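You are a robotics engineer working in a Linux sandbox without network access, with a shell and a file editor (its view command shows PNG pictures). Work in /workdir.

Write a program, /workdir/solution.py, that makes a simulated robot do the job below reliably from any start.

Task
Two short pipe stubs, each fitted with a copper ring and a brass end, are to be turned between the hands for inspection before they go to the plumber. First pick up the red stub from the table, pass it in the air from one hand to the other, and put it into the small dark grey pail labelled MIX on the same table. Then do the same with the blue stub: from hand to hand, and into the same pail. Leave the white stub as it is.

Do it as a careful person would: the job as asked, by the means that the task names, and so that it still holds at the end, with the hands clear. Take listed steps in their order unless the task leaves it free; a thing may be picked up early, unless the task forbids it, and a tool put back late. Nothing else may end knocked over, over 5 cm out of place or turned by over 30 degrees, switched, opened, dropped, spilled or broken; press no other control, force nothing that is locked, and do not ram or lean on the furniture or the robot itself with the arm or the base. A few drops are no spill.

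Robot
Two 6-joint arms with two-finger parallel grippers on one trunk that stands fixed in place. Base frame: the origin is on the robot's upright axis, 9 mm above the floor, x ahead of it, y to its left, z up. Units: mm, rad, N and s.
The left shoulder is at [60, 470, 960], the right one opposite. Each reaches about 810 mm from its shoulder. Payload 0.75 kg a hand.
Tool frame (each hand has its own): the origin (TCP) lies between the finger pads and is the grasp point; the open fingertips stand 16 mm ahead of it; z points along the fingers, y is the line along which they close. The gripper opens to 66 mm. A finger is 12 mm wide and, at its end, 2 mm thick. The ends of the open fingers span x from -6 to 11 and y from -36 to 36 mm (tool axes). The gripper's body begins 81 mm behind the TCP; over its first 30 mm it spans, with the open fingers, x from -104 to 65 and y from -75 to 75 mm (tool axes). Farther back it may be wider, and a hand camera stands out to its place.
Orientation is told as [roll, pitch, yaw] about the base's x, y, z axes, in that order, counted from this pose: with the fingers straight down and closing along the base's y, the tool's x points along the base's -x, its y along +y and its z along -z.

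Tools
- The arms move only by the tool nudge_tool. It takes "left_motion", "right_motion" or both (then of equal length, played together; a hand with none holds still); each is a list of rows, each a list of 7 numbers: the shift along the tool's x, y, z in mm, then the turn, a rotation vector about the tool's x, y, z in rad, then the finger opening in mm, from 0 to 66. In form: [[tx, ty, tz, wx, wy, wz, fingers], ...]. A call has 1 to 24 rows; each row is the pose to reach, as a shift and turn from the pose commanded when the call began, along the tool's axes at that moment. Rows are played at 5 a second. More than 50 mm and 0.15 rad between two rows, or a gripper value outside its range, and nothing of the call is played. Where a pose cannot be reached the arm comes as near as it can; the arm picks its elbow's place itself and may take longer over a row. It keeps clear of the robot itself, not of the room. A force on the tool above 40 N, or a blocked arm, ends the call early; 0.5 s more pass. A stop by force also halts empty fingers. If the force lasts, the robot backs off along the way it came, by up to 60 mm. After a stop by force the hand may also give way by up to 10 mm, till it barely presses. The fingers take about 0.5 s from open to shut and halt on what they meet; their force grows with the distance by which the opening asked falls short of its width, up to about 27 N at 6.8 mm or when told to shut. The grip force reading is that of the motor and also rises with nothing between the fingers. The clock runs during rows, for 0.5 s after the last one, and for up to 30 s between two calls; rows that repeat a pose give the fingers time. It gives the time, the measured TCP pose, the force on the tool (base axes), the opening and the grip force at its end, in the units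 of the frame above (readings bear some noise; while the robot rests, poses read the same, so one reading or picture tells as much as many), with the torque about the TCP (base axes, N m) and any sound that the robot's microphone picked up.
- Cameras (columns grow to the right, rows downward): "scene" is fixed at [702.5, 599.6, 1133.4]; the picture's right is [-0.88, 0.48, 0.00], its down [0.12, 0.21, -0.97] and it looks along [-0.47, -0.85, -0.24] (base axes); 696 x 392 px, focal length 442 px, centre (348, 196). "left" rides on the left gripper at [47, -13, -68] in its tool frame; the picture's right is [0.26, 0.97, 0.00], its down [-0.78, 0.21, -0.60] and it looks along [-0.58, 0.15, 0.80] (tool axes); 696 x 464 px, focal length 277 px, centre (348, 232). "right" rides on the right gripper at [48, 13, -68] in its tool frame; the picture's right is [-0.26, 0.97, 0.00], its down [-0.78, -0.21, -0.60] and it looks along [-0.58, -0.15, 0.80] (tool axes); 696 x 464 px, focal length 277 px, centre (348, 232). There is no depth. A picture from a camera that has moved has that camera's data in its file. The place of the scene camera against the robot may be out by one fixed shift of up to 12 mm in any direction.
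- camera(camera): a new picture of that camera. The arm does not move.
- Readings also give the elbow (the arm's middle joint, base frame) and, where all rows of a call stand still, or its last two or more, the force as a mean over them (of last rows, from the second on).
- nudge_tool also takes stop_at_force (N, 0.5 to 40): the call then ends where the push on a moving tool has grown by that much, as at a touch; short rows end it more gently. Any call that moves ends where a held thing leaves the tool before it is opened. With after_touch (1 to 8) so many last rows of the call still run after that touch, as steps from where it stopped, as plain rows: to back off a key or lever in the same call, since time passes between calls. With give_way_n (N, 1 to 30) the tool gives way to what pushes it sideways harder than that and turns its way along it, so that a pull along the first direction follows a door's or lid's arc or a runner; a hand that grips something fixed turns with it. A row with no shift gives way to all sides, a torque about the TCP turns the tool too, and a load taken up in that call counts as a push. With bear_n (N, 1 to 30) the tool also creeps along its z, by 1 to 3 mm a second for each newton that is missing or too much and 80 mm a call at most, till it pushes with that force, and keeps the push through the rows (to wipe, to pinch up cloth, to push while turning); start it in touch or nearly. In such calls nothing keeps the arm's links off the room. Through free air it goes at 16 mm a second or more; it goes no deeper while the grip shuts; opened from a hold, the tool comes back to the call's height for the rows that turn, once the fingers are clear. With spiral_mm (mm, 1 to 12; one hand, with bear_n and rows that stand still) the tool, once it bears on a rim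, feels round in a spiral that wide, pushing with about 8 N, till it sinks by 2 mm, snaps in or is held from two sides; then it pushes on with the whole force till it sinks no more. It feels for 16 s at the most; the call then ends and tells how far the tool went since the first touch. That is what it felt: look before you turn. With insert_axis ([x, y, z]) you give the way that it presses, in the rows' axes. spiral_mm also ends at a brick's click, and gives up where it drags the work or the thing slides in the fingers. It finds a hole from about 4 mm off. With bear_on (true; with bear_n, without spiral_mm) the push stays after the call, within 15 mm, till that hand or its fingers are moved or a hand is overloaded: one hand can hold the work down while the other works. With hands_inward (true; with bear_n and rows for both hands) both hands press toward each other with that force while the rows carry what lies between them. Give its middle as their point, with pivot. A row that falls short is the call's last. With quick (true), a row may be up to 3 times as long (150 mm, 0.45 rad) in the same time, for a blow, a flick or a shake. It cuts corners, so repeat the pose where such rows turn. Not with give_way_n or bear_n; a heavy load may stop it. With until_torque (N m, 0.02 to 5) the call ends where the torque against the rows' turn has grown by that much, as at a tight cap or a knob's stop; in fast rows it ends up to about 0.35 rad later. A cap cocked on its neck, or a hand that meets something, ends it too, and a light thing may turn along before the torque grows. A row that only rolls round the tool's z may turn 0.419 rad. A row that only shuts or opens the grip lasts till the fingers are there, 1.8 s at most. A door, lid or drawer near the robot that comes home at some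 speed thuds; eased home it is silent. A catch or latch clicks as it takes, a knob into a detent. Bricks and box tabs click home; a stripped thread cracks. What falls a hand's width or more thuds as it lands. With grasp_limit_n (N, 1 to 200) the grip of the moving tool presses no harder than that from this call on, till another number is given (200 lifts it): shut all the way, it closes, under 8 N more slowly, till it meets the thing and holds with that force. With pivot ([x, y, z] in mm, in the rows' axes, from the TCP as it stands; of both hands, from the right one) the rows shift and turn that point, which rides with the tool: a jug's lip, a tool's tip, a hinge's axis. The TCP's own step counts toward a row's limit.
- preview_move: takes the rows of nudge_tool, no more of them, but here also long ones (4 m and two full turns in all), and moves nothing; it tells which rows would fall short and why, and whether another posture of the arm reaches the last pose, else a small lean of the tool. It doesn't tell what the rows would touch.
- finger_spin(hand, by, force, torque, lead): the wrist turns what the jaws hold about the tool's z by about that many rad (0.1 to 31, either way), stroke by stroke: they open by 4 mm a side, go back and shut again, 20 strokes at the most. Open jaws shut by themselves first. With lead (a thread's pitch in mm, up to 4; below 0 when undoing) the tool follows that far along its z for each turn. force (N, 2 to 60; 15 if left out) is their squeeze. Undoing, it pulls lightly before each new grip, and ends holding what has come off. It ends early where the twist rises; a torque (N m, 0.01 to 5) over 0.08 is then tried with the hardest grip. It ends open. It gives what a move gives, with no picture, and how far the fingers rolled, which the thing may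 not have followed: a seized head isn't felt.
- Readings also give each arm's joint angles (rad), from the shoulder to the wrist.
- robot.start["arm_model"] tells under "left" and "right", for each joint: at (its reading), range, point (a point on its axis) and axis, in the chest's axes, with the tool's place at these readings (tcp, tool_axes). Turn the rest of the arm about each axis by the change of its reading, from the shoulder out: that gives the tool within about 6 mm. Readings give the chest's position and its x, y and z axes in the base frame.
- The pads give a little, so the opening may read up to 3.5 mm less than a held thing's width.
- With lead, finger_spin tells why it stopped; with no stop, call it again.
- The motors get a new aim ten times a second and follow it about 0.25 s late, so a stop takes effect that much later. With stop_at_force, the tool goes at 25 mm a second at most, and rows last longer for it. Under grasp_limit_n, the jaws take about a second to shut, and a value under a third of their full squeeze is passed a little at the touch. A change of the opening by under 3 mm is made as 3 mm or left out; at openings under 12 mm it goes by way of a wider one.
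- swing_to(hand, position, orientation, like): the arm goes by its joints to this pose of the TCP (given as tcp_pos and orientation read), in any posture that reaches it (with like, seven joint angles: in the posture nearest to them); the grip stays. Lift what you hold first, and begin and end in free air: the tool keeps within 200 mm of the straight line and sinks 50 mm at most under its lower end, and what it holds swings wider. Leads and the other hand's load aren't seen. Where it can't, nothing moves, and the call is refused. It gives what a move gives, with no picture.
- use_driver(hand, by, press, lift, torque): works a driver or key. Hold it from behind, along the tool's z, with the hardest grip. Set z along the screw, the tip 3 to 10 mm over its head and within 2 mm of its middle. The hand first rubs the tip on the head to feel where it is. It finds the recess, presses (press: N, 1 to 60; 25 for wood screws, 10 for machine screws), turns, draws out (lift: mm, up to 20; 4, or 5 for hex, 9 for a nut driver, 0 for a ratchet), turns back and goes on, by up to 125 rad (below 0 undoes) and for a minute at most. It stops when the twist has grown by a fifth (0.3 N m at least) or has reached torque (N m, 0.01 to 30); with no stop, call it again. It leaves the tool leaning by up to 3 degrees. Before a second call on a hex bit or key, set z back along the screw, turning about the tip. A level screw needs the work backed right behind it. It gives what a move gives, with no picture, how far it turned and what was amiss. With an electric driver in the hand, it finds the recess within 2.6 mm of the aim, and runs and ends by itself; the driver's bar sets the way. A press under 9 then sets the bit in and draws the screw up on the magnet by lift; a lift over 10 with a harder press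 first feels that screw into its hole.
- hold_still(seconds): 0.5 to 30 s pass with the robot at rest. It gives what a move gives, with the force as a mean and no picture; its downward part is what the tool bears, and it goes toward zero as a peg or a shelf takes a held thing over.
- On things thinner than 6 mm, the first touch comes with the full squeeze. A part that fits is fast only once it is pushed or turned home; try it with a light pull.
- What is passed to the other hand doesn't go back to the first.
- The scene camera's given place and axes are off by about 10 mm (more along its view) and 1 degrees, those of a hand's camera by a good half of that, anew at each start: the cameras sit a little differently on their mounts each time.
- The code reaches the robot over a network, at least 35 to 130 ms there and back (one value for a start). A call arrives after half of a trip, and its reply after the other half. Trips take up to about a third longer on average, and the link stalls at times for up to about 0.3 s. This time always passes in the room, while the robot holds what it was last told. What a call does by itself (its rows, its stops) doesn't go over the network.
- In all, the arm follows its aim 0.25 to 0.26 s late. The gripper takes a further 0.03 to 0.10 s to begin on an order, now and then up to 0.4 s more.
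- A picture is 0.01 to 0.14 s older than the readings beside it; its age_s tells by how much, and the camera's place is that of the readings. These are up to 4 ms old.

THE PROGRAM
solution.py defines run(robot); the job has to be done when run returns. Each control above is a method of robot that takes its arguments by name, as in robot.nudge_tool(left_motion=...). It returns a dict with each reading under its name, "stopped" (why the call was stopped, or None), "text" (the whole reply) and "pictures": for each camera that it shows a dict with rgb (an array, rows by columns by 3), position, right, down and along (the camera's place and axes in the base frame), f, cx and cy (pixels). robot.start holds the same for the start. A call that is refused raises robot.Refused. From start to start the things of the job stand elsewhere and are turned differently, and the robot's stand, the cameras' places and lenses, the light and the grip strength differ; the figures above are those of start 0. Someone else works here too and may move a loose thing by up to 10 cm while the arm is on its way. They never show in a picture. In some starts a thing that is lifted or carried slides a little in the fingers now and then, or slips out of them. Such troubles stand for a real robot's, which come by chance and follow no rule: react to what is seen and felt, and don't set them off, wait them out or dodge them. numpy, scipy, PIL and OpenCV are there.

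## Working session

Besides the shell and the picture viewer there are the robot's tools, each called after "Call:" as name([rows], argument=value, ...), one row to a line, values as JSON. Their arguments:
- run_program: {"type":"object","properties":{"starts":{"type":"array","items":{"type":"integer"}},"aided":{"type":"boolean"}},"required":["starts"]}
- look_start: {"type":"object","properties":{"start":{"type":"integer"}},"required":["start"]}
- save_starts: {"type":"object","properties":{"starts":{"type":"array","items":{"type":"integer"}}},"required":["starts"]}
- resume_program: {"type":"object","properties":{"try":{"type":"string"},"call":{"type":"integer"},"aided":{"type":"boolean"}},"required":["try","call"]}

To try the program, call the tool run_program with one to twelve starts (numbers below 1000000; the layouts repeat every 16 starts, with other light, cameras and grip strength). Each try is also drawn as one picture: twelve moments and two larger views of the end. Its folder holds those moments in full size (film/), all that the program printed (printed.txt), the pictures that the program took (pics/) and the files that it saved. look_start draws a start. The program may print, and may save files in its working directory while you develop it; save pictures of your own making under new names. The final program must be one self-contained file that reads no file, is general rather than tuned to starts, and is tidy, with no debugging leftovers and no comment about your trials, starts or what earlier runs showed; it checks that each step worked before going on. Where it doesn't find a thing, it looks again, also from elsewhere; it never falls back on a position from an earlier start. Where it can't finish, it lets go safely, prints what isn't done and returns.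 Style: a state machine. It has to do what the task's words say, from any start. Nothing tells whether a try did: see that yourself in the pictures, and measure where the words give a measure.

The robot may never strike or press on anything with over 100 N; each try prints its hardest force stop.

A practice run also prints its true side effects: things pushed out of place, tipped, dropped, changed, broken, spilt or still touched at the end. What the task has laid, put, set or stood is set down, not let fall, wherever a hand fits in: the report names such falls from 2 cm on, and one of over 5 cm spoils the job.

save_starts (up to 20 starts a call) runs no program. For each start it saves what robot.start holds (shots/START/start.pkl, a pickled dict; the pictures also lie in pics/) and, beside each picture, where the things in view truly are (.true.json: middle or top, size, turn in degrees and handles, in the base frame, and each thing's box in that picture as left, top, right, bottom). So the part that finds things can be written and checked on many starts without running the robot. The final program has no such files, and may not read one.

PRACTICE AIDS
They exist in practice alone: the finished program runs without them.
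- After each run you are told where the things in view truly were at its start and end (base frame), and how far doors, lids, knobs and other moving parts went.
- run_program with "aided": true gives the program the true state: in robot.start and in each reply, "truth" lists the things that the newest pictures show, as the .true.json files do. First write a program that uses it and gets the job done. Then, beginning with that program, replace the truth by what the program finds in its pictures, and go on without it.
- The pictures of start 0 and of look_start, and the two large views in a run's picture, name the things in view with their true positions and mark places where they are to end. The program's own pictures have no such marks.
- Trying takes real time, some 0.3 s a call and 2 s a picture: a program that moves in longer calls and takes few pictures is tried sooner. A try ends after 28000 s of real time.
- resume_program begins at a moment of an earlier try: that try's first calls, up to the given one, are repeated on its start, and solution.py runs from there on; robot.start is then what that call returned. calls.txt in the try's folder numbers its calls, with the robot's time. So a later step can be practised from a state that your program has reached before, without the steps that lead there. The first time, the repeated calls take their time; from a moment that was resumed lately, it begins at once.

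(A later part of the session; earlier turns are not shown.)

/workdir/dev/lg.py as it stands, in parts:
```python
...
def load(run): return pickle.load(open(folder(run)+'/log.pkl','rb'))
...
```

```bash
cd /workdir; cat dev/src/30_stub.py dev/src/35_pail.py
```

```text
# ---------------------------------------------------------------- finding a stub

NOTHING, BRASS, PIPE, COPPER = range(4)
Sighting = namedtuple("Sighting", "pose merit doubt")


def stub_cylinders():
    return ((BLOCK_HALF - 1, PIPE_START, NECK_RADIUS, BRASS),
            (PIPE_START, PIPE_END, PIPE_RADIUS, PIPE),
            (RING_START, RING_END, RING_RADIUS, COPPER))


def material_maps(view, colour):
    """How much each pixel looks like each of a stub's materials."""
    a, b = view.chroma[..., 0], view.chroma[..., 1]
    if colour == "red":
        pipe = np.minimum(ramp(a - 1.2 * b, 0.3, 0.85), ramp(a, 0.1, 0.5))
    elif colour == "blue":
        pipe = ramp(-a - b, 0.55, 1.05)
    else:
        pipe = np.minimum(ramp(-a - b, 0.08, 0.22), ramp(-a - b, 0.7, 0.5))
        pipe *= ramp(view.value, 70, 110)
    brass = np.minimum(ramp(b, 0.08, 0.4), ramp(b - a, 0.0, 0.2)) * ramp(a, -0.35, -0.2)
    copper = np.minimum(ramp(a, 0.08, 0.3), ramp(a - 1.2 * b, 0.85, 0.3))
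    copper = np.minimum(copper, ramp(b - a, 0.2, 0.0))
    return np.dstack([np.zeros_like(a), brass, pipe, copper]).astype(np.float32)


def stub_materials(view, pose, pixels):
    """The material that a stub in this pose shows at each pixel."""
    eye, rays = pose.to_local(view.pose.p), view.rays(pixels) @ pose.R + 1e-9
    half = BLOCK_HALF - 0.15 * BLOCK_ROUNDING
    planes = np.stack([(-half - eye) / rays, (half - eye) / rays])
    spans = [(planes.min(axis=0).max(axis=-1), planes.max(axis=0).min(axis=-1), BRASS)]
    square, dot = (rays[..., 1:] ** 2).sum(axis=-1), rays[..., 1:] @ eye[1:]
    for start, end, radius, material in stub_cylinders():
        root = np.sqrt(np.maximum(dot ** 2 - square * (eye[1:] @ eye[1:] - radius ** 2), 0))
        ends = np.stack([(start - eye[0]) / rays[..., 0], (end - eye[0]) / rays[..., 0]])
        spans.append((np.maximum((-dot - root) / square, ends.min(axis=0)),
                      np.minimum((-dot + root) / square, ends.max(axis=0)), material))
    nearest, shown = np.full(square.shape, np.inf), np.full(square.shape, NOTHING)
    for enter, leave, material in spans:
        hit = (0 < enter) & (enter < leave) & (enter < nearest)
        nearest[hit], shown[hit] = enter[hit], material
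    return shown


def stub_contours(eye):
    """Points and tangents of the lines that may bound a stub's parts, in the stub's frame."""
    points, tangents = [], []
    facing, distance = np.arctan2(eye[2], eye[1]), np.hypot(eye[1], eye[2])
    for start, end, radius, _ in stub_cylinders():
        spread = np.arccos(min(radius / distance, 1.0))
        for angle in (facing - spread, facing + spread):
            for x in np.arange(start + 2, end - 1, 3.0):
                points.append([x, radius * np.cos(angle), radius * np.sin(angle)])
                tangents.append([1, 0, 0])
    for x, radius in ((PIPE_END, PIPE_RADIUS), (PIPE_START, PIPE_RADIUS),
                      *itertools.product((RING_START, RING_END), (PIPE_RADIUS, RING_RADIUS))):
        for angle in facing + np.arange(20) * np.pi / 10:
            points.append([x, radius * np.cos(angle), radius * np.sin(angle)])
            tangents.append([0, -np.sin(angle), np.cos(angle)])
    core = BLOCK_HALF - BLOCK_ROUNDING
    for axis, first, second in itertools.product(range(3), (-1, 1), (-1, 1)):
        along, u, v = np.roll(np.eye(3), axis, axis=0) * [[1], [first], [second]]
        if (eye @ u > core) != (eye @ v > core):
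            sight = eye - core * (u + v)
            outward = unit(abs(sight @ v) * u + abs(sight @ u) * v)
            for t in np.linspace(-core, core, 5):
                points.append(core * (u + v) + BLOCK_ROUNDING * outward + t * along)
                tangents.append(along)
    return np.array(points), np.array(tangents, float)


def stub_edges(view, pose):
    """The contour points that show, their normals in the picture and the materials each side."""
    points, tangents = stub_contours(pose.to_local(view.pose.p))
    pixels = view.project(pose.to_base(points))
    normals = view.normals(pose.to_base(points), tangents @ pose.R.T)
    depth = view.pose.to_local(pose.to_base(points))[:, 2:]
    gap = np.where(points[:, :1] <= BLOCK_HALF, 2.0, 0.1) * view.f / np.maximum(depth, 20)
    before, after = stub_materials(view, pose, [pixels - gap * normals, pixels + gap * normals])
    keep = (before != after) & view.is_free(pixels)
    return points[keep], normals[keep], before[keep], after[keep]


def refine_stub(view, maps, pose, belief, reaches):
    """Fits a stub's edges to the picture; belief(pose) gives the residuals of what is known."""
    def moved(d):
        spin = pose.R @ turn([0, d[3], d[4]])
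        return Pose(pose.p + d[:3] + RING_END * (pose.R[:, 0] - spin[:, 0]), spin)

    def residuals(d):
        return ((view.project(moved(d).to_base(points)) - found) * normals).sum(axis=1)

    covariance = None
    for reach_mm in reaches:
        points, normals, before, after = stub_edges(view, pose)
        if len(points) < 15:
            return None
        depth = view.pose.to_local(pose.to_base(points.mean(axis=0)))[2]
        reach = np.clip(reach_mm * view.f / max(depth, 30), 2, 30)
        lines, offsets = view.scan_lines(view.project(pose.to_base(points)), normals, reach)
        likeness, rows = sample(maps, lines), np.arange(len(points))
        found, rise = view.strongest_rise(likeness[rows, :, after] - likeness[rows, :, before],
                                          lines, offsets)
        found = view.sharpen(found, normals)
        weights = ramp(rise, 0.12, 0.4) / max(1.0, reach / 3) ** 2
        step, covariance = robust_step(residuals, weights, lambda d: belief(moved(d)), 5, 0.7 * reach)
        pose = moved(step)
    doubt = float(np.sqrt(np.linalg.eigvalsh(covariance[:3, :3])[-1]))
    return Sighting(pose, stub_merit(view, maps, pose), doubt)


def stub_merit(view, maps, pose):
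    """From 0 to 1: how well the picture's colours agree with a stub in this pose."""
    box = pose.to_base(grid([-BLOCK_HALF, PIPE_END + 7], [-13, 13], [-13, 13]))
    if view.pose.to_local(box)[:, 2].max() < 20:
        return 0.0
    region = np.zeros_like(view.free)
    cv2.fillConvexPoly(region, cv2.convexHull(view.project(box).astype(np.int32)), 1)
    rows, columns = np.nonzero(region & view.free)
    stride = len(rows) // 2500 + 1
    rows, columns = rows[::stride], columns[::stride]
    shown = stub_materials(view, pose, np.column_stack([columns, rows]))
    likeness, lit = maps[rows, columns], view.value[rows, columns] > 60
    coloured, on_pipe = likeness[:, PIPE] > 0.4, shown == PIPE
    if on_pipe.sum() < 20:
        return 0.0
    overlap = (coloured & on_pipe).sum() / (coloured | on_pipe).sum()
    metal = ((shown == BRASS) | (shown == COPPER)) & lit
    metal_found = (likeness[metal, shown[metal]] > 0.25).sum()
    return float(overlap * min(1.0, 0.2 + 1.6 * (metal_found + 4) / (metal.sum() + 10)))


def pipe_blobs(view, maps, point, normal):
    """The two ends of each pipe-sized patch of the pipe's colour, laid on a plane."""
    mask = (maps[..., PIPE] > 0.5).astype(np.uint8) & view.free
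    count, labels, stats, _ = cv2.connectedComponentsWithStats(mask, connectivity=4)
    for label in range(1, count):
        if stats[label, cv2.CC_STAT_AREA] < 30:
            continue
        rows, columns = np.nonzero(labels == label)
        spots = view.on_plane(np.column_stack([columns, rows]), point, normal)
        middle = spots.mean(axis=0)
        axes = np.linalg.eigh(np.cov(spots.T))[1]
        low, high = np.percentile((spots - middle) @ axes, [0.5, 99.5], axis=0)
        if 18 < high[2] - low[2] < 130 and 6 < high[1] - low[1] < 50:
            yield middle + low[2] * axes[:, 2], middle + high[2] * axes[:, 2]


def best_stub(view, maps, guesses, belief):
    guesses = sorted(guesses, key=lambda pose: -stub_merit(view, maps, pose))[:4]
    fits = [refine_stub(view, maps, pose, belief, (7, 6, 4, 3, 2)) for pose in guesses]
    best = max(filter(None, fits), key=lambda fit: fit.merit, default=None)
    best = best and refine_stub(view, maps, best.pose, belief, (2, 1.5, 1, 1))
    return best if best and best.merit > 0.6 else None


def guesses_from(near, far, z_hint):
    """Poses of a stub whose coloured patch runs from near the ring to far."""
    axes = axes_along(far - near, z_hint)
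    return [Pose(far - (PIPE_END + 2) * axes[:, 0], axes), Pose(near - RING_END * axes[:, 0], axes)]


def find_lying_stub(view, colour, level, level_doubt):
    """Looks for a stub anywhere on the table, whose top is at about this level."""
    maps = material_maps(view, colour)
    guesses = []
    for a, b in pipe_blobs(view, maps, (level + 9) * UP, UP):
        if 100 < a[0] < 900 and abs(a[1]) < 600:
            guesses += guesses_from(a, b, UP) + guesses_from(b, a, UP)

    def belief(pose):
        return np.array([(pose.p[2] - level - BLOCK_HALF) / level_doubt,
                         (pose.R[2, 0] + 0.03) / 0.06])

    return best_stub(view, maps, guesses, belief)


def find_stub_near(view, colour, expected, place_doubt, turn_doubt):
    """Looks for a stub, lying or held, whose pose is roughly known."""
    maps = material_maps(view, colour)
    axis = expected.R[:, 0]
    middle = expected.p + 0.5 * (RING_END + PIPE_END) * axis
    normal = axes_along(axis, view.pose.p - middle)[:, 2]
    guesses = [expected]
    for a, b in pipe_blobs(view, maps, middle, normal):
        if np.linalg.norm((a + b) / 2 - middle) < 30 + 4 * place_doubt:
            near, far = sorted((a, b), key=lambda end: end @ axis)
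            guesses += guesses_from(near, far, expected.R[:, 2])
            guesses.append(expected.shifted((a + b) / 2 - middle))

    def belief(pose):
        return np.r_[(pose.p - expected.p) / place_doubt, (pose.R[:, 0] - axis) / turn_doubt]

    return best_stub(view, maps, guesses, belief)


# ---------------------------------------------------------------- finding the pail

def pail_contours(eye):
    """Outline and rim line of the pail as points and tangents, in its frame (origin at its foot)."""
    facing, distance = np.arctan2(eye[1], eye[0]), max(np.hypot(eye[0], eye[1]), 1e-6)
    flare = (PAIL_RIM_RADIUS - PAIL_FOOT_RADIUS) / PAIL_HEIGHT
    spread = np.arccos(min((PAIL_FOOT_RADIUS + flare * eye[2]) / distance, 1.0))
    around = np.linspace(-np.pi, np.pi, 72, endpoint=False)

    def arc(angles, radius, z):
        c, s = np.cos(facing + angles), np.sin(facing + angles)
        return np.column_stack([radius * c, radius * s, z + 0 * c]), np.column_stack([s, -c, 0 * c])

    parts = [arc(around[np.abs(around) >= spread], PAIL_RIM_RADIUS, PAIL_HEIGHT),
             arc(around[np.abs(around) < spread], PAIL_FOOT_RADIUS, 0.0)]
    for side in (-1, 1) if spread > 0 else ():
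        foot = arc(np.array([side * spread]), PAIL_FOOT_RADIUS, 0.0)[0]
        wall = arc(np.array([side * spread]), PAIL_RIM_RADIUS, PAIL_HEIGHT)[0] - foot
        parts.append((foot + np.linspace(0.1, 0.9, 8)[:, None] * wall,
                      np.tile(-side * unit(wall), (8, 1))))
    outline = tuple(np.vstack(column) for column in zip(*parts))
    return outline, arc(around[np.abs(around) < spread - 0.3],
                        PAIL_RIM_RADIUS - PAIL_WALL / 2, PAIL_HEIGHT)


def unlike_pail(view):
    """Low on the pail's dark neutral grey, high on the table even where that is shaded."""
    warmth = np.clip(view.chroma.sum(axis=2) + 0.4, 0, 0.5)
    return (np.log(view.value + 30) + warmth * ramp(view.value, 25, 60)).astype(np.float32)


def pail_outline(view, pose):
    points, tangents = pail_contours(pose.to_local(view.pose.p))[0]
    return points, view.normals(pose.to_base(points), tangents @ pose.R.T)


def pail_merits(view, contrast, pose, shifts, gap_mm):
    """For the pail shifted by each of the shifts: how well its outline and its grey show."""
    points, normals = pail_outline(view, pose)
    middle = pose.to_base([0, 0, 0.6 * PAIL_HEIGHT])
    gap = max(2.0, gap_mm * view.f / max(view.pose.to_local(middle)[2], 80))
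    pixels = view.project(pose.to_base(points) + shifts[:, None])
    inside, outside = pixels - gap * normals, pixels + gap * normals
    free = view.is_free(inside) & view.is_free(outside)
    edge = ramp(sample(contrast, outside) - sample(contrast, inside), 0.1, 0.45)
    centres = view.project(middle + shifts)[:, None]
    body = np.concatenate([centres + k * (pixels[:, ::2] - centres) for k in (0.3, 0.6, 0.8)], 1)
    grey = (sample(view.value, body) < 150) & (np.abs(sample(view.chroma, body).sum(-1) + 0.4) < 0.3)
    body_free = view.is_free(body)
    return ((edge * free).sum(axis=1) / np.maximum(free.sum(axis=1), 0.35 * len(points))
            * ramp((grey & body_free).sum(axis=1) / (body_free.sum(axis=1) + 1), 0.3, 0.65))


def refine_pail(view, contrast, pose, belief):
    def moved(d):
        lean = turn([d[3], d[4], 0]) @ pose.R
        return Pose(pose.p + d[:3] + PAIL_HEIGHT * (pose.R[:, 2] - lean[:, 2]), lean)

    def residuals(d):
        return ((view.project(moved(d).to_base(points)) - found) * normals).sum(axis=1)

    light = np.log(view.value + 30)
    covariance = None
    for reach_mm in (16, 12, 8, 6, 4, 3, 2, 2):
        scale = view.f / max(view.pose.to_local(pose.to_base(PAIL_HEIGHT * UP))[2], 80)
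        reach = max(3.0, reach_mm * scale)
        points, normals = pail_outline(view, pose)
        lines, offsets = view.scan_lines(view.project(pose.to_base(points)), normals, reach)
        found, rise = view.strongest_rise(sample(contrast, lines), lines, offsets)
        found, weights = view.sharpen(found, normals), ramp(rise, 0.08, 0.25)
        rim, tangents = pail_contours(pose.to_local(view.pose.p))[1]
        if len(rim) and reach_mm <= 6:
            across = view.normals(pose.to_base(rim), tangents @ pose.R.T)
            lines = view.scan_lines(view.project(pose.to_base(rim)), across, reach)[0]
            gap = (1.0 + 0.7 * PAIL_WALL * scale) * across[:, None]
            ridge = sample(light, lines) - np.maximum(sample(light, lines - gap),
                                                      sample(light, lines + gap))
            ridge = np.maximum(ridge, 0) * view.is_free(lines)
            crest = (ridge >= 0.7 * ridge.max(axis=1, keepdims=True))[..., None]
            points, normals = np.vstack([points, rim]), np.vstack([normals, across])
            found = np.vstack([found, (lines * crest).sum(axis=1) / crest.sum(axis=1)])
            weights = np.r_[weights, 0.5 * ramp(ridge.max(axis=1), 0.03, 0.1)]
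        step, covariance = robust_step(residuals, weights * (3 / reach) ** 2,
                                       lambda d: belief(moved(d)), 5, 0.7 * reach)
        pose = moved(step)
    merit = pail_merits(view, contrast, pose, np.zeros((1, 3)), 2.0)[0]
    return Sighting(pose, float(merit), float(np.sqrt(np.linalg.eigvalsh(covariance[:3, :3])[-1])))


def find_pail(view, around, span, level_doubt, lean_doubt):
    """Looks for the pail within span of a point on the table's top."""
    contrast = unlike_pail(view)
    near = grid(np.arange(-24, 25, 8), np.arange(-24, 25, 8), [0])
    tiles = 56 * np.arange(-round(span / 56), round(span / 56) + 1)
    guesses = []
    for tile in around + grid(tiles, tiles, [0]):
        merits = pail_merits(view, contrast, Pose(tile, np.eye(3)), near, 8.0)
        guesses.append((merits.max(), tile + near[merits.argmax()]))

    def belief(pose):
        return np.r_[(pose.p[2] - around[2]) / level_doubt, pose.R[:2, 2] / lean_doubt,
                     (pose.p - around)[:2] / 300]

    fits = [refine_pail(view, contrast, Pose(foot, np.eye(3)), belief)
            for merit, foot in sorted(guesses, key=lambda guess: -guess[0])[:3] if merit > 0.3]
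    best = max(fits, key=lambda fit: fit.merit - 0.02 * fit.doubt, default=None)
    return best if best and best.merit > 0.6 else None
```

```bash
cd /workdir; cat dev/src/40_arm.py dev/src/45_calib.py dev/src/50_plan.py
```

```text
# ---------------------------------------------------------------- the arms

UPPER_ARM, UPPER_ARM_CRANK, FOREARM, WRIST_TO_TCP = 305.85, 0.19595, 300.0, 199.74
JOINT_LOW = np.array([-0.3, -0.9, 0.5, -1.7, 0.25, -2.95])
JOINT_HIGH = np.array([1.7, 1.17, 2.7, 1.7, 2.1, 2.95])
JOINT_FRICTION = np.array([3.5, 17.5, 7.5, 3.0, 4.5, 3.0]) / 1000
FAST, SLOW = 28.0, 11.0


class Trouble(Exception):
    """A step didn't go as planned."""


class Link:
    """The robot and its latest readings."""

    def __init__(self, robot):
        self.robot = robot
        self.readings = robot.start

    def nudge(self, hand, rows):
        try:
            self.readings = self.robot.nudge_tool(**{hand + "_motion": rows})
        except self.robot.Refused as refusal:
            raise Trouble(f"a move of the {hand} hand was refused: {refusal}") from refusal
        return self.readings

    def picture(self, camera):
        return self.robot.camera(camera=camera)["pictures"][camera]


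def camera_pose(picture):
    axes = np.column_stack([picture["right"], picture["down"], picture["along"]])
    return Pose(np.array(picture["position"], float), Rotation.from_matrix(axes).as_matrix())


def strain(joints):
    """The cost of a posture: it grows near the joints' ends and with a stretched arm."""
    if joints is None:
        return np.inf
    room = np.minimum(joints - JOINT_LOW, JOINT_HIGH - joints)
    wanted = np.array([0.2, 0.15, 0.55, 0.7, 0.45, 0.35])
    return np.inf if room.min() < 0.06 else 6 * float((ramp(room, wanted, 0) ** 2).sum())


class Arm:
    """One arm with its gripper and camera. Its joints and poses are true ones, not as read."""

    def __init__(self, link, name):
        self.link, self.name = link, name
        self.mirror = 1 if name == "right" else -1
        self.shoulder = np.array([60.0, -470.0 * self.mirror, 960.0])
        self.joint_offset = np.zeros(6)
        self.opening = WIDE_OPEN
        self.table_colour = np.array([0.12, 0.2])
        angles = link.readings[name + "_orientation"]
        read = Pose(np.array(link.readings[name + "_tcp_pos"]),
                    Rotation.from_euler("xyz", angles).as_matrix() @ FINGERS_DOWN)
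        self.mount = read.inverse() @ camera_pose(link.readings["pictures"][name])
        self.command = self.read_joints
        self.sag = np.zeros(6)
        self.heading = np.zeros(6)

    @property
    def read_joints(self):
        return np.delete(self.link.readings[self.name + "_joint angles"], 2)

    @property
    def joints(self):
        return self.read_joints + self.joint_offset

    @property
    def pose(self):
        return self.pose_at(self.joints)

    @property
    def width(self):
        return self.link.readings[self.name + "_width"]

    def pose_at(self, q):
        plane = rot_z(self.mirror * q[0])
        upper, fore = plane @ rot_y(q[1] + UPPER_ARM_CRANK), plane @ rot_y(q[1] + q[2])
        hand = fore @ rot_z(self.mirror * q[3]) @ rot_y(q[4]) @ rot_z(self.mirror * q[5])
        reach = UPPER_ARM * upper + FOREARM * fore + WRIST_TO_TCP * hand
        return Pose(self.shoulder + reach[:, 2], hand)

    def joints_for(self, pose):
        wrist = pose.advanced(-WRIST_TO_TCP).p - self.shoulder
        cosine = (wrist @ wrist - UPPER_ARM ** 2 - FOREARM ** 2) / (2 * UPPER_ARM * FOREARM)
        if abs(cosine) > 1:
            return None
        bend, bearing = np.arccos(cosine), np.arctan2(wrist[1], wrist[0])
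        lean = (np.arctan2(np.hypot(wrist[0], wrist[1]), wrist[2])
                - np.arctan2(FOREARM * np.sin(bend), UPPER_ARM + FOREARM * cosine))
        m = (rot_z(bearing) @ rot_y(lean + bend)).T @ pose.R
        q = np.array([bearing, lean - UPPER_ARM_CRANK, bend + UPPER_ARM_CRANK,
                      np.arctan2(m[1, 2], m[0, 2]), np.arccos(np.clip(m[2, 2], -1, 1)),
                      np.arctan2(m[2, 1], -m[2, 0])])
        q[[0, 3, 5]] *= self.mirror
        return q if np.all((JOINT_LOW < q) & (q < JOINT_HIGH)) else None

    def view_of(self, picture, read_joints, width):
        tool = self.pose_at(read_joints + self.joint_offset)
        view = View(picture, tool @ self.mount)
        view.hide_fingers(tool, width)
        view.chroma -= self.table_colour
        return view

    def look(self):
        return self.view_of(self.link.picture(self.name), self.read_joints, self.width)

    def line_to(self, goal, pace):
        """The postures along a straight line of the TCP, one for each row."""
        start = self.pose
        swing = turn_vector(start.R.T @ goal.R)
        count = int(max(np.linalg.norm(goal.p - start.p), 220 * np.linalg.norm(swing)) / pace) + 1
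        path = [self.joints_for(Pose(start.p + t * (goal.p - start.p), start.R @ turn(t * swing)))
                for t in np.arange(1, count + 1) / count]
        if any(q is None for q in path) or np.abs(np.diff([self.joints] + path, axis=0)).max() > 1:
            raise Trouble(f"the {self.name} hand can't reach {goal.p.round()} in a line")
        return path

    def arc(self, start, goal):
        """The postures along an even turn of all joints, one for each row."""
        fine = np.linspace(start, goal, 13)
        poses = [self.pose_at(q) for q in fine]
        longest = max(max(np.linalg.norm(b.p - a.p), 220 * np.linalg.norm(b.R - a.R) / 2 ** 0.5)
                      for a, b in zip(poses, poses[1:]))
        return list(np.linspace(start, goal, int(12 * longest / FAST) + 2)[1:])

    def aims_for(self, path):
        """Joint commands that lead each joint by its sag and, the way it turns, by its friction."""
        aims, at, aim = [], self.joints, self.command
        for q in path:
            turning = np.abs(q - at) > 0.0015
            heading = np.where(turning, np.sign(q - at), self.heading)
            lead = self.sag + JOINT_FRICTION * heading - self.joint_offset
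            if not aims:
                aims.append(np.where(turning, at + lead, aim))
            aim, at, self.heading = np.where(turning, q + lead, aim), np.where(turning, q, at), heading
            aims.append(aim)
        return aims + [aim]

    def play(self, aims):
        """Sends joint commands as rows; gives why they were stopped, or None."""
        steps = [self.command]
        for aim in aims:
            hop = self.pose_at(steps[-1]).inverse() @ self.pose_at(aim)
            count = int(max(np.linalg.norm(hop.p) / 45, np.linalg.norm(turn_vector(hop.R)) / 0.14))
            steps += list(np.linspace(steps[-1], aim, count + 2)[1:])
        for first in range(1, len(steps), 24):
            origin, chunk = self.pose_at(self.command).inverse(), steps[first:first + 24]
            moves = [origin @ self.pose_at(q) for q in chunk]
            reply = self.link.nudge(self.name, [np.r_[m.p, turn_vector(m.R), self.opening].tolist()
                                                for m in moves])
            self.command = chunk[-1]
            if reply["stopped"] or "out of reach" in reply["text"]:
                self.command = self.read_joints
                return reply["stopped"] or "it fell short"
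        return None

    def follow(self, path):
        before = self.read_joints
        stop = self.play(self.aims_for(path))
        if not stop:
            sliding = (self.read_joints - before) * self.heading > 0.003
            lag = self.command - self.read_joints - self.sag
            excess = lag - np.clip(lag, -JOINT_FRICTION, JOINT_FRICTION)
            self.sag += np.where(sliding, 0.7 * (lag - JOINT_FRICTION * self.heading), excess)
        return stop

    def slide_to(self, goal, pace=SLOW, within=None):
        """Moves in a straight line; with within, corrects until the TCP is that near the goal."""
        for _ in range(3 if within else 1):
            stop = self.follow(self.line_to(goal, pace))
            miss = np.linalg.norm(self.pose.p - goal.p)
            if stop or miss > 20:
                raise Trouble(f"the {self.name} hand didn't get through: {stop or 'it is held up'}")
            if within and miss < within:
                return

    def swing_through(self, postures):
        corners = [self.joints, *postures]
        stop = self.follow([q for a, b in zip(corners, corners[1:]) for q in self.arc(a, b)])
        if stop:
            raise Trouble(f"the {self.name} hand didn't get through: {stop}")

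    def set_opening(self, opening):
        self.opening = float(opening)
        self.play([self.command] * 2)


# ---------------------------------------------------------------- calibration

Observation = namedtuple("Observation", "arm read_joints name points doubt")


def landmarks(name):
    return np.array([[0, 0, 0], [0, 0, PAIL_HEIGHT] if name == "pail" else [PIPE_END, 0, 0]], float)


def resting_pose(name, x, y, yaw, level):
    if name == "pail":
        return Pose(np.array([x, y, level]), np.eye(3))
    return Pose(np.array([x, y, level + BLOCK_HALF + 0.5]), rot_z(yaw) @ rot_y(0.033))


def calibrate(arms, observations):
    """Finds the joint offsets with which all views agree on one level table with still things.

    Sets the arms' offsets; gives the table's level and the things' poses.
    """
    names = sorted({seen.name for seen in observations})
    first = len(arms) * 6 + 1

    def camera(x, seen):
        offset = x[6 * arms.index(seen.arm):][:6]
        return seen.arm.pose_at(seen.read_joints + offset) @ seen.arm.mount

    def thing(x, name):
        return resting_pose(name, *x[first + 3 * names.index(name):][:3], x[first - 1])

    def residuals(x):
        misses = []
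        for seen in observations:
            miss = camera(x, seen).to_local(thing(x, seen.name).to_base(landmarks(seen.name)))
            miss -= seen.points
            sight, distance = unit(seen.points), np.linalg.norm(seen.points[0])
            depth = (miss * sight).sum(axis=1, keepdims=True) * sight
            misses.append((miss - depth) / (0.004 * distance) + depth / (seen.doubt + 0.01 * distance))
        return np.ravel(misses)

    x = np.zeros(first + 3 * len(names))
    x[:first - 1] = np.ravel([arm.joint_offset for arm in arms])
    for i, name in enumerate(names):
        ends = np.median([camera(x, seen).to_base(seen.points)
                          for seen in observations if seen.name == name], axis=0)
        axis = ends[1] - ends[0]
        x[first + 3 * i:][:3] = ends[0, 0], ends[0, 1], np.arctan2(axis[1], axis[0])
        x[first - 1] += (ends[0, 2] - (name != "pail") * BLOCK_HALF) / len(names)
    usual = np.tile([0.02, 0.012, 0.015, 0.05, 0.05, 0.07], len(arms))
    for scale in (60, 40, 20, 10, 6, 5, 4, 4):
        x = x + robust_step(lambda d: residuals(x + d), 0.5,
                            lambda d: (x + d)[:first - 1] / usual, len(x), scale)[0]
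    for i, arm in enumerate(arms):
        arm.joint_offset = x[6 * i:][:6]
    return x[first - 1], {name: thing(x, name) for name in names}


# ---------------------------------------------------------------- keeping clear

# The hand behind its fingers as boxes in the tool frame: rail, camera, motor, housing, wrist.
HAND_BOXES = (((-26, -75, -104), (26, 75, -79)), ((26, -26, -92), (66, 26, -66)),
              ((-35, -18, -135), (20, 18, -104)), ((-104, -24, -140), (-35, 24, -92)),
              ((-38, -38, -225), (38, 38, -135)))
PLATFORM_FRONT, PLATFORM_TOP = 195.0, 836.0
CLUTTER_HEIGHT = 100.0


def box_surface(low, high):
    points = grid(*[np.linspace(a, b, int((b - a) / 13) + 2) for a, b in zip(low, high)])
    return points[((points == low) | (points == high)).any(axis=1)]


HAND_BODY = np.vstack([box_surface(*box) for box in HAND_BOXES])


@functools.cache
def finger_points(width):
    rising = FINGER_SECTIONS[::-1]
    heights = np.r_[np.arange(16.5, -15, -4.5), np.arange(-15, -80, -7)]
    sections = np.column_stack([heights] + [np.interp(heights, rising[:, 0], column)
                                            for column in rising.T[1:]])
    corners = np.vstack([finger_corners(side, width, sections) for side in (-1, 1)])
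    return np.vstack([corners.reshape(-1, 3), corners[:, 1::2].mean(axis=1)])


def hand_points(width):
    return np.vstack([HAND_BODY, finger_points(round(width))])


def stub_points():
    around = np.arange(8) * np.pi / 4
    hoops = [[x, radius * np.cos(a), radius * np.sin(a)] for start, end, radius, _ in stub_cylinders()
             for x in np.linspace(start, end, int((end - start) / 12) + 2) for a in around]
    return np.vstack([hoops, grid(*[[1 - BLOCK_HALF, BLOCK_HALF - 1]] * 3)])


def corner_gap(a, b):
    """Signed distance from the corner region in which both a and b are negative."""
    return np.hypot(np.maximum(a, 0), np.maximum(b, 0)) + np.minimum(np.maximum(a, b), 0)


def stub_gap(stub, points):
    local = stub.to_local(points)
    outside = np.abs(local) - BLOCK_HALF
    gaps = [corner_gap(outside[..., 0], corner_gap(outside[..., 1], outside[..., 2])).min()]
    off_axis = np.hypot(local[..., 1], local[..., 2])
    for start, end, radius, _ in stub_cylinders():
        along = np.maximum(start - local[..., 0], local[..., 0] - end)
        gaps.append(corner_gap(along, off_axis - radius).min())
    return float(min(gaps))


def cloud_gap(cloud, points):
    return float(min(KDTree(cloud).query(points, distance_upper_bound=60)[0].min(), 60))


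def crowding(gap, least, ample):
    """The cost of passing an obstacle with this gap."""
    return np.inf if gap < least else 10 * float(ramp(gap, ample, least)) ** 2


class Table:
    """What is known of the table and the things on it."""

    def __init__(self, level):
        self.level = level
        self.pail = None
        self.stubs = {}
        self.clutter = None

    def map_clutter(self, views):
        """Marks the ground that strongly coloured, bulky things cover in all views of it."""
        xs, ys = np.arange(150, 800, 10), np.arange(-400, 600, 10)
        cells = grid(xs, ys, [self.level])
        bare, covered = np.zeros(len(cells)), np.zeros(len(cells))
        for view in views:
            pixels = view.project(cells)
            lit = view.is_free(pixels) & (sample(view.value, pixels) > 45)
            coloured = np.abs(sample(view.chroma, pixels)).sum(axis=1) > 0.6
            bare += lit & ~coloured
            covered += lit & coloured
        taken = (covered > bare).reshape(len(xs), len(ys)).astype(np.uint8)
        taken = cv2.morphologyEx(taken, cv2.MORPH_OPEN, np.ones((5, 5), np.uint8))
        gaps = 10 * cv2.distanceTransform(1 - taken, cv2.DIST_L2, 5) - 8
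        self.clutter = (np.minimum(gaps, 1000).T.copy(), cells[0, :2])

    def pail_gap(self, points, hollow=False):
        local = points - self.pail.p
        flare = (PAIL_RIM_RADIUS - PAIL_FOOT_RADIUS) * ramp(local[..., 2], 0, PAIL_HEIGHT)
        outside = np.hypot(local[..., 0], local[..., 1]) - PAIL_FOOT_RADIUS - flare
        if hollow:
            outside = np.maximum(outside, -outside - PAIL_WALL)
        return float(corner_gap(outside, local[..., 2] - PAIL_HEIGHT).min())

    def room_gap(self, points):
        """The gap to the robot's own platform and to the clutter."""
        gaps, corner = self.clutter
        beside = sample(gaps, (points[..., :2] - corner) / 10)
        return float(min(corner_gap(points[..., 0] - PLATFORM_FRONT, points[..., 2] - PLATFORM_TOP).min(),
                         corner_gap(beside, points[..., 2] - self.level - CLUTTER_HEIGHT).min()))

    def stubs_gap(self, points, but=None):
        return min([stub_gap(pose, points) for colour, pose in self.stubs.items() if colour != but],
                   default=np.inf)


def cheapest(options, further_cost):
    """Of (cost, option) pairs, the option that is cheapest with its further cost added."""
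    best_cost, best = np.inf, None
    for cost, option in sorted(options, key=lambda pair: pair[0]):
        if cost >= best_cost:
            break
        cost += further_cost(option)
        if cost < best_cost:
            best_cost, best = cost, option
    return best


# ---------------------------------------------------------------- choosing poses

# A grip is the tool's pose in the stub's frame, and the opening with which the fingers get there.
Grip = namedtuple("Grip", "tool opening")
TIP_GAP = 3.0
HOVER = 90.0


def grip_pose(along, depth, roll, pitch, flipped):
    """The tool closing across the stub's axis at along, its fingertips depth beyond that point.

    Pitch 0 is square to the axis; at a quarter turn the hand lies beyond the pipe's open end.
    """
    axes = rot_x(roll) @ rot_y(pitch) @ FINGERS_DOWN @ rot_z(np.pi * flipped)
    return Pose(np.array([along, 0, 0]) - axes @ (FINGERTIP - depth * UP), axes)


def plan_pick(arm, table, colour):
    """The best grip on a lying stub that leaves the pipe's open end to the other hand."""
    stub = table.stubs[colour]
    options = []
    for (along, cost, rolls), pitch, flipped, opening in itertools.product(
            ((0.0, 0.0, (0, -8, 8)), (42.0, 1.5, range(-24, 25, 8))),
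            np.radians(np.arange(-45, 46, 15)), (False, True), (46, 40, 34)):
        for roll in np.radians(rolls):
            tool = stub @ grip_pose(along, 0, roll, pitch, flipped)
            lowest = tool.to_base(finger_points(opening))[:, 2].min()
            depth = (lowest - table.level - TIP_GAP) / -tool.R[2, 2]
            reach = max(strain(arm.joints_for(tool.advanced(d))) for d in (depth, -HOVER))
            options.append((cost + 3 * pitch ** 2 + 10 * roll ** 2 + 2.5 * flipped + reach
                            + ((46 - opening) / 9) ** 2 + 0.5 * crowding(depth, 1.5, 7),
                            Grip(grip_pose(along, depth, roll, pitch, flipped), opening)))

    def crowded(grip):
        tools = [(stub @ grip.tool).advanced(-back) for back in (0, 30, 60)]
        points = np.vstack([tool.to_base(hand_points(grip.opening)) for tool in tools])
        body = tools[0].to_base(HAND_BODY)
        return (crowding(table.pail_gap(points), 4, 20) + crowding(table.room_gap(points), 6, 25)
                + crowding(body[:, 2].min() - table.level, 10, 25)
                + crowding(table.stubs_gap(points, but=colour), -4, 6))

    return cheapest(options, crowded)


def plan_route(arm, table, goal, load, other):
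    """Postures by which the arm, with load as points in its tool frame, gets clear to the goal."""
    start, end = arm.joints, arm.joints_for(goal)
    other_hand = other.pose.to_base(hand_points(other.width))

    def raised(q, height):
        """The posture lifted, drawn in to the shoulder and with the hand more upright."""
        pose = arm.pose_at(q)
        inward = unit((arm.shoulder - pose.p) * [1, 1, 0])
        return [arm.joints_for(pose.shifted(height * (UP + 0.4 * inward)))] if height else []

    options = []
    for up, down in itertools.product((0, 50, 100, 160), repeat=2):
        route = raised(start, up) + raised(end, down) + [end] if end is not None else [None]
        if all(q is not None for q in route):
            options.append(((up + down) / 80, route))

    def crowded(route):
        corners = [start, *route]
        path = [q for a, b in zip(corners, corners[1:]) for q in arm.arc(a, b)]
        gaps = []
        for q in [start, *path]:
            points = arm.pose_at(q).to_base(load)
            gaps.append(min(table.pail_gap(points), table.room_gap(points),
                            points[:, 2].min() - table.level - 2 * BLOCK_HALF,
                            cloud_gap(other_hand, points)))
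        return crowding(min(gaps), min(10, gaps[0] - 2, gaps[-1] - 2), min(40, gaps[0], gaps[-1]))

    return cheapest(options, crowded)
```

```bash
cd /workdir; cat dev/base0.py dev/lg.py dev/util.py dev/sheet.py; cat solution.py
```

```text
import numpy as np, pickle, time, os
from scipy.spatial.transform import Rotation as Rot
R0=np.diag([-1.,1,-1])
def rot(o): return Rot.from_euler('xyz',o).as_matrix()@R0
class B:
    def __init__(s,robot):
        s.r=robot; s.last=robot.start; s.log=[('start',{},robot.start)]
    def call(s,name,**k):
        t=time.time()
        r=getattr(s.r,name)(**k); s.log.append((name,k,r))
        if 'left_tcp_pos' in r: s.last=r
        print('#',len(s.log)-1,name,'dt %.2f'%(time.time()-t),'t',r.get('time_s'),'stopped',r.get('stopped'),list(r.get('pictures',{})))
        return r
    def pose(s,h): return np.array(s.last[h+'_tcp_pos']),rot(s.last[h+'_orientation'])
    def rows(s,h,p,R,w,step=30,n=None):
        p0,Ra=s.pose(h)
        d=Ra.T@(np.array(p)-p0); rv=Rot.from_matrix(Ra.T@R).as_rotvec()
        n=n or int(max(1,np.ceil(max(np.linalg.norm(d)/step,np.linalg.norm(rv)/.14))))
        return [[*map(float,d*(i+1)/n),*map(float,rv*(i+1)/n),w] for i in range(n)]
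    def go(s,h,p,R,w,step=30,**k):
        r=s.call('nudge_tool',**{h+'_motion':s.rows(h,p,R,w,step)},**k)
        p1,R1=s.pose(h)
        print('   err',np.round(p1-p,1),np.round(np.degrees(Rot.from_matrix(R1@R.T).as_rotvec()),1),'F',r[h+'_ft_force'],'w',r[h+'_width'],r[h+'_grasp_force'],r[h+'_joint angles'])
        return r
    def cam(s,c): return s.call('camera',camera=c)
    def save(s): pickle.dump(s.log,open('log.pkl','wb'))
import pickle,sys,glob
sys.path.insert(0,'/workdir/dev')
from sheet import sheet
def folder(run):
    a,b=str(run).split('_'); return glob.glob(f'/workdir/runs/{int(a):03d}_*start{b}')[0]
def load(run): return pickle.load(open(folder(run)+'/log.pkl','rb'))
def pic(L,i): return list(L[i][2]['pictures'].values())[0]
if __name__=='__main__':
    L=load(sys.argv[1])
    sheet([pic(L,int(i))['rgb'] for i in sys.argv[4:]],'/workdir/pics/a.png',int(sys.argv[2]),float(sys.argv[3]))
import sys,json,time; sys.path.insert(0,'/workdir/dev')
from lg import *; import sol; from sol import *
from kin import rot
np.set_printoptions(precision=1,suppress=True,linewidth=200)
def tool(r,h): return Pose(np.array(r[h+'_tcp_pos']),rot(r[h+'_orientation']))
def campose(c): return Pose(np.array(c['position']),Rotation.from_matrix(np.c_[c['right'],c['down'],c['along']]).as_matrix())
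def dots(a,px,col=(0,255,0),r=1):
    for u in px.reshape(-1,2):
        if np.abs(u).max()<5000: cv2.circle(a,tuple(np.round(u).astype(int).tolist()),r,col,-1)
def draw(a,v,pose,col=(0,255,0)): dots(a,v.project(pose.to_base(stub_edges(v,pose)[0])),col,1)
def views(L,truth=None):
    """all hand views of a log: (index, hand, view, reading, truth)"""
    r=L[0][2]; M={}; TC={}; out=[]
    for h in HANDS:
        c=r['pictures'][h]; M[h]=fit_camera_mount([c],r[h+'_width'],tool(r,h).inverse()@campose(c))[0]
    for i,(n,k,rep) in enumerate(L):
        if 'left_tcp_pos' in rep: r=rep
        for h,c in rep['pictures'].items():
            if h=='scene': continue
            v=View(c,tool(r,h)@M[h]); v.hide_fingers(tool(r,h),r[h+'_width']); v.raw=c['rgb']; v.mount=M[h]
            if h not in TC: TC[h]=table_chroma(v,760)
            v.chroma-=TC[h]; out.append((i,h,v,r,rep.get('truth',truth)))
    return out
def shot(s):
    r=pickle.load(open(f'/workdir/shots/{s}/start.pkl','rb'))
    return views([('start',{},r)],json.load(open(f'/workdir/shots/{s}/pics/000_left.true.json'))['things'])
import sys
from PIL import Image, ImageDraw
def sheet(files,out,cols=3,scale=1.0):
    W,H=int(696*scale),int(464*scale)
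    rows=(len(files)+cols-1)//cols
    im=Image.new('RGB',(W*cols,H*rows))
    for i,f in enumerate(files):
        a=Image.open(f) if isinstance(f,str) else Image.fromarray(f)
        a=a.convert('RGB').resize((int(a.width*scale),int(a.height*scale)),Image.LANCZOS)
        if isinstance(f,str): ImageDraw.Draw(a).text((3,3),f.split('/')[-1],fill=(255,255,0))
        im.paste(a,(W*(i%cols),H*(i//cols)))
    im.save(out)
if __name__=='__main__':
    sheet(sys.argv[4:],sys.argv[1],int(sys.argv[2]),float(sys.argv[3]))
import numpy as np, pickle, time, os
from scipy.spatial.transform import Rotation as Rot
R0=np.diag([-1.,1,-1])
def rot(o): return Rot.from_euler('xyz',o).as_matrix()@R0
class B:
    def __init__(s,robot):
        s.r=robot; s.last=robot.start; s.log=[('start',{},robot.start)]
    def call(s,name,**k):
        t=time.time()
        r=getattr(s.r,name)(**k); s.log.append((name,k,r))
        if 'left_tcp_pos' in r: s.last=r
        0 and print('#',len(s.log)-1,name,'dt %.2f'%(time.time()-t),'t',r.get('time_s'),'stopped',r.get('stopped'),list(r.get('pictures',{})))
        return r
    def pose(s,h): return np.array(s.last[h+'_tcp_pos']),rot(s.last[h+'_orientation'])
    def rows(s,h,p,R,w,step=30,n=None):
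        p0,Ra=s.pose(h)
        d=Ra.T@(np.array(p)-p0); rv=Rot.from_matrix(Ra.T@R).as_rotvec()
        n=n or int(max(1,np.ceil(max(np.linalg.norm(d)/step,np.linalg.norm(rv)/.14))))
        return [[*map(float,d*(i+1)/n),*map(float,rv*(i+1)/n),w] for i in range(n)]
    def go(s,h,p,R,w,step=30,**k):
        r=s.call('nudge_tool',**{h+'_motion':s.rows(h,p,R,w,step)},**k)
        p1,R1=s.pose(h)
        print('   err',np.round(p1-p,1),np.round(np.degrees(Rot.from_matrix(R1@R.T).as_rotvec()),1),'F',r[h+'_ft_force'],'w',r[h+'_width'],r[h+'_grasp_force'],r[h+'_joint angles'])
        return r
    def cam(s,c): return s.call('camera',camera=c)
    def save(s): pickle.dump(s.log,open('log.pkl','wb'))
import numpy as np
from scipy.spatial.transform import Rotation as Rot
R0=np.diag([-1.,1,-1])
def rot(o): return Rot.from_euler('xyz',o).as_matrix()@R0
def rx(a): c,s=np.cos(a),np.sin(a); return np.array([[1,0,0],[0,c,-s],[0,s,c]])
def ry(a): c,s=np.cos(a),np.sin(a); return np.array([[c,0,s],[0,1,0],[-s,0,c]])
def rz(a): c,s=np.cos(a),np.sin(a); return np.array([[c,-s,0],[s,c,0],[0,0,1]])
L1,OFF,L2,L3=305.85,0.19595,300.,199.74
def fk(h,q):
    m=1 if h=='right' else -1
    S=np.array([60,-470.*m,960]); A=rz(m*q[0]); F=A@ry(q[1]+q[2])
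    w=S+L1*(A@ry(q[1]+OFF))[:,2]+L2*F[:,2]
    R=F@rz(m*q[3])@ry(q[4])@rz(m*q[5])
    return w+L3*R[:,2],R
def ik(h,p,R):
    m=1 if h=='right' else -1
    w=np.array(p)-L3*R[:,2]-[60,-470.*m,960]
    d=np.linalg.norm(w); c=(d*d-L1*L1-L2*L2)/(2*L1*L2)
    if abs(c)>1: return None
    e=np.arccos(c); hd=np.arctan2(w[1],w[0])
    a=np.arctan2(np.hypot(w[0],w[1]),w[2])-np.arctan2(L2*np.sin(e),L1+L2*c)
    M=(rz(hd)@ry(a+e)).T@R
    return np.array([m*hd,a-OFF,e+OFF,m*np.arctan2(M[1,2],M[0,2]),np.arccos(np.clip(M[2,2],-1,1)),m*np.arctan2(M[2,1],-M[2,0])])
def q6(r,h): return np.delete(np.array(r[h+'_joint angles']),2)
def run(robot):
    b=B(robot); rng=np.random.default_rng(2)
    H=('left','right')
    cmd={h:(b.pose(h)[0],R0) for h in H}
    def goq(qs,w=66):
        rows={}
        q0={h:ik(h,*cmd[h]) for h in qs}
        n=max(int(np.ceil(max(np.abs(qs[h]-q0[h]).sum()/.14,np.linalg.norm(fk(h,qs[h])[0]-cmd[h][0])/30,1))) for h in qs)
        for k0 in range(0,n,24):
            for h in qs:
                p0,Ra=cmd[h]; rr=[]
                for i in range(k0,min(n,k0+24)):
                    p,R=fk(h,q0[h]+(qs[h]-q0[h])*(i+1)/n)
                    rr.append([*map(float,Ra.T@(p-p0)),*map(float,Rot.from_matrix(Ra.T@R).as_rotvec()),w])
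                rows[h+'_motion']=rr; cmd[h]=(p,R)
            r=b.call('nudge_tool',**rows)
    try:
        park={'left':ik('left',[330,330,1060],R0),'right':ik('right',[330,-330,1060],R0)}
        for h in H:
            goq(park); k=0
            for yaw in np.linspace(-1.8,1.8,12):
                while True:
                    m=1 if h=='right' else -1
                    R=rz(m*.9)@ry(-rng.uniform(0,.7))@rx(rng.uniform(-.3,.3))@rz(yaw)@R0
                    t=np.array([400,10,770.])-R@np.array([rng.uniform(-70,-20),0,rng.uniform(200,330)])
                    q=ik(h,t,R)
                    if q is not None and t[2]>960 and q[2]>.5 and q[4]>.4: break
                goq({h:q}); b.cam(h)
    finally:
        b.save()
```

View /workdir/start0/pics/000_scene.png

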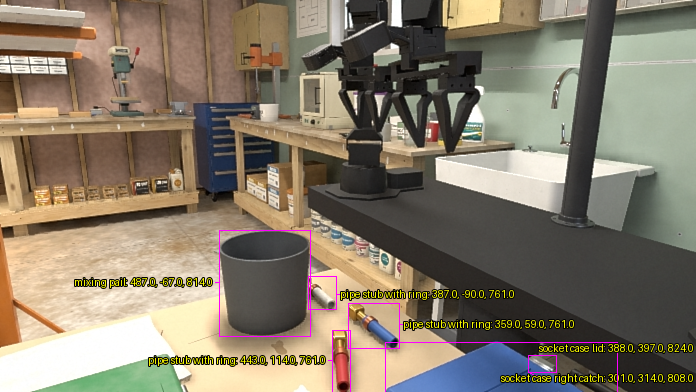

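View /workdir/start0/pics/000_left.png

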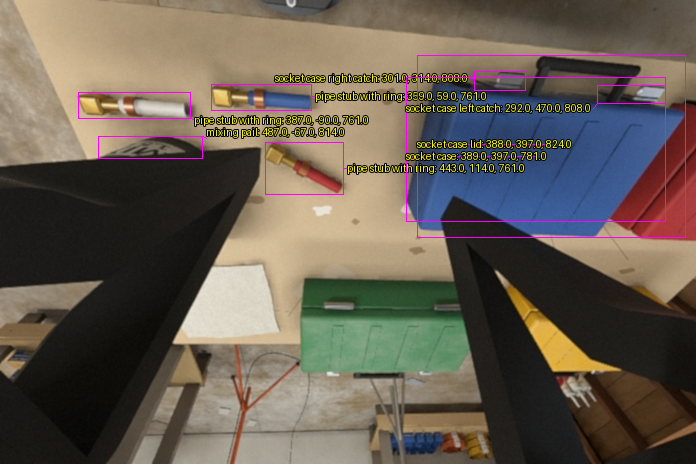

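```bash
cd /workdir; cat > dev/lay.py <<'E'
import json,pickle,numpy as np
for s in range(16):
    T={}
    for c in ('scene','left','right'):
        th=json.load(open(f'/workdir/shots/{s}/pics/000_{c}.true.json'))['things']
        for t in th:
            p=t.get('centre') or t.get('top')
            T[(t['name'],tuple(np.round(p)))]=t
    r=pickle.load(open(f'/workdir/shots/{s}/start.pkl','rb'))
    print(s,[(k[0][:4],*map(int,k[1]),t.get('yaw')) for k,t in T.items() if 'stub' in k[0] or 'pail' in k[0] or 'pipe' in k[0] or 'buck' in k[0]], np.round(r['left_tcp_pos']),np.round(r['right_tcp_pos']))
print(json.load(open(f'/workdir/shots/0/pics/000_scene.true.json')))
E
python3 dev/lay.py; cat dev/t6.py
```

```text
0 [('pipe', 443, 114, 761, -115.0), ('mixi', 487, -67, 814, -86.0), ('pipe', 359, 59, 761, -87.0), ('pipe', 387, -90, 761, -87.0)] [ 327.  138. 1062.] [ 271. -103. 1062.]
1 [('pipe', 419, 129, 770, -92.0), ('mixi', 502, -38, 822, -113.0), ('pipe', 382, 87, 770, -92.0), ('pipe', 373, -70, 770, -92.0)] [ 261.  126. 1070.] [ 280.  -75. 1070.]
2 [('pipe', 416, 92, 772, -84.0), ('mixi', 496, -71, 824, 179.0), ('pipe', 361, 36, 772, -84.0), ('pipe', 396, -111, 772, -84.0)] [ 263.  122. 1073.] [ 268. -113. 1072.]
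3 [('pipe', 419, 63, 776, 113.0), ('mixi', 506, -86, 829, 17.0), ('pipe', 364, 45, 776, -84.0), ('pipe', 398, -103, 776, -84.0)] [ 270.  108. 1078.] [ 273. -100. 1077.]
4 [('pipe', 390, 73, 766, 118.0), ('mixi', 514, -14, 819, -85.0), ('pipe', 298, 64, 766, -50.0), ('pipe', 349, -66, 766, -85.0)] [ 320.  154. 1066.] [ 271. -104. 1106.]
5 [('pipe', 413, 85, 770, -177.0), ('mixi', 457, -75, 823, 80.0), ('pipe', 298, 40, 770, 51.0), ('pipe', 345, -79, 770, -87.0)] [ 264.  119. 1071.] [ 279.  -80. 1070.]
6 [('pipe', 345, 86, 768, -87.0), ('mixi', 453, -108, 820, 32.0), ('pipe', 273, 35, 768, -66.0), ('pipe', 316, -116, 768, -87.0)] [ 270.  108. 1110.] [ 313. -166. 1069.]
7 [('pipe', 416, 95, 780, 78.0), ('mixi', 550, 36, 832, -94.0), ('pipe', 350, 65, 780, 86.0), ('pipe', 390, -71, 780, -90.0)] [ 339.  246. 1082.] [ 281.  -76. 1112.]
8 [('pipe', 337, 135, 762, -89.0), ('mixi', 450, 57, 814, -87.0), ('pipe', 294, 64, 762, -95.0), ('pipe', 302, -66, 762, -89.0)] [ 328.  260. 1063.] [ 286.  -49. 1062.]
9 [('pipe', 374, 65, 773, -96.0), ('mixi', 472, 2, 826, -95.0), ('pipe', 310, 21, 773, -96.0), ('pipe', 314, -130, 773, -96.0)] [ 309.  174. 1075.] [ 265. -117. 1074.]
10 [('pipe', 368, 66, 779, 78.0), ('mixi', 501, 8, 832, -98.0), ('pipe', 315, 67, 779, -92.0), ('pipe', 331, -84, 779, -92.0)] [ 314.  165. 1080.] [ 281.  -72. 1079.]
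11 [('pipe', 375, 38, 773, 89.0), ('mixi', 508, -27, 825, -91.0), ('pipe', 330, 21, 773, -90.0), ('pipe', 351, -128, 773, -90.0)] [ 270.  106. 1073.] [ 276.  -88. 1073.]
12 [('pipe', 337, 99, 761, -87.0), ('mixi', 457, 15, 814, -165.0), ('pipe', 290, 36, 761, 107.0), ('pipe', 308, -103, 761, -87.0)] [ 339.  245. 1062.] [ 278.  -83. 1061.]
13 [('pipe', 393, 60, 776, -100.0), ('mixi', 498, -127, 828, 125.0), ('pipe', 330, 31, 776, -93.0), ('pipe', 364, -107, 776, -91.0)] [ 264.  120. 1077.] [ 267. -114. 1077.]
14 [('pipe', 443, 55, 767, 72.0), ('mixi', 536, -116, 819, 68.0), ('pipe', 369, 27, 767, -107.0), ('pipe', 402, -113, 767, -88.0)] [ 268.  110. 1068.] [ 260. -128. 1122.]
15 [('pipe', 409, 179, 762, -86.0), ('mixi', 490, 13, 815, 106.0), ('pipe', 344, 106, 762, -119.0), ('pipe', 382, -23, 762, -86.0)] [ 337.  249. 1064.] [ 282.  -67. 1062.]
{'time_s': 0.0, 'things': [{'name': 'pipe stub with ring', 'centre': [443.0, 114.0, 761.0], 'size': [113.0, 22.0, 22.0], 'yaw': -115.0, 'tilt': 2, 'foot_top_z': [749.0, 774.0], 'box': [332, 330, 350, 392]}, {'name': 'mixing pail', 'centre': [487.0, -67.0, 814.0], 'size': [144.0, 140.0, 125.0], 'yaw': -86.0, 'tilt': 0, 'foot_top_z': [751.0, 876.0], 'box': [219, 230, 310, 336]}, {'name': 'pipe stub with ring', 'centre': [359.0, 59.0, 761.0], 'size': [113.0, 22.0, 22.0], 'yaw': -87.0, 'tilt': 2, 'foot_top_z': [749.0, 774.0], 'box': [348, 303, 399, 348]}, {'name': 'socket case right catch', 'centre': [301.0, 314.0, 808.0], 'handles': [[296.0, 314.0, 823.0]], 'moves': 'turns', 'axis': [0.06, -1.0, 0.0], 'pivot': [302.0, 314.0, 777.0], 'now': 0.0, 'shut_open': [0.0, 80.0], 'box': [528, 355, 556, 372]}, {'name': 'pipe stub with ring', 'centre': [387.0, -90.0, 761.0], 'size': [113.0, 22.0, 22.0], 'yaw': -87.0, 'tilt': 2, 'foot_top_z': [749.0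, 774.0], 'box': [308, 276, 336, 309]}, {'name': 'socket case lid', 'centre': [388.0, 397.0, 824.0], 'handles': [[275.0, 391.0, 824.0]], 'moves': 'turns', 'axis': [-0.06, 1.0, 0.0], 'pivot': [477.0, 402.0, 812.0], 'now': -0.0, 'shut_open': [0.0, 100.0], 'box': [385, 342, 617, 392]}, {'name': 'socket case', 'centre': [389.0, 397.0, 781.0], 'size': [260.0, 170.0, 60.0], 'yaw': -87.0, 'tilt': 0, 'foot_top_z': [751.0, 811.0]}, {'name': 'socket case left catch', 'centre': [292.0, 470.0, 808.0], 'handles': [[287.0, 470.0, 823.0]], 'moves': 'turns', 'axis': [0.06, -1.0, 0.0], 'pivot': [293.0, 470.0, 777.0], 'now': 0.0, 'shut_open': [0.0, 80.0]}]}
from util import *
class RB: pass
for s in (0,3,11):
  L=load(f'4_{s}'); rb=RB(); rb.start=L[0][2]; link=Link(rb); arms=[Arm(link,h) for h in HANDS]
  T0=json.load(open(f'/workdir/shots/{s}/pics/000_left.true.json'))['things']
  ST=dict(zip(('red','blue','white'),[t for t in T0 if 'stub' in t['name']])); ST['pail']=[t for t in T0 if 'pail' in t['name']][0]
  obs=[]
  for k,(i,h,v,r,T) in enumerate(views(L)):
    arm=arms[HANDS.index(h)]; arm.mount=v.mount; link.readings=r
    for n in ST:
        f=find_pail(v,np.array([450,0,760.]),220,25,.08) if n=='pail' else find_lying_stub(v,n,760,25)
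        if f and f.doubt<6: obs.append((k,Observation(arm,arm.read_joints,n,v.pose.to_local(f.pose.to_base(landmarks(n))),f.doubt)))
  for sub in (range(26),(0,1,3,6,9,12,15,18,21,24),(0,1,4,7,10,16,19,22)):
    for a in arms: a.joint_offset=np.zeros(6)
    t0=time.time(); lev,P=calibrate(arms,[o for k,o in obs if k in sub])
    print(s,[np.degrees(a.joint_offset) for a in arms],'lev %.1f'%(lev-ST['pail']['foot_top_z'][0]),[(P[n].to_base([0,0,62.5] if n=='pail' else [45.5,0,0])-ST[n]['centre'])[:2] for n in ('red','pail')],'%.1f'%(time.time()-t0))
```

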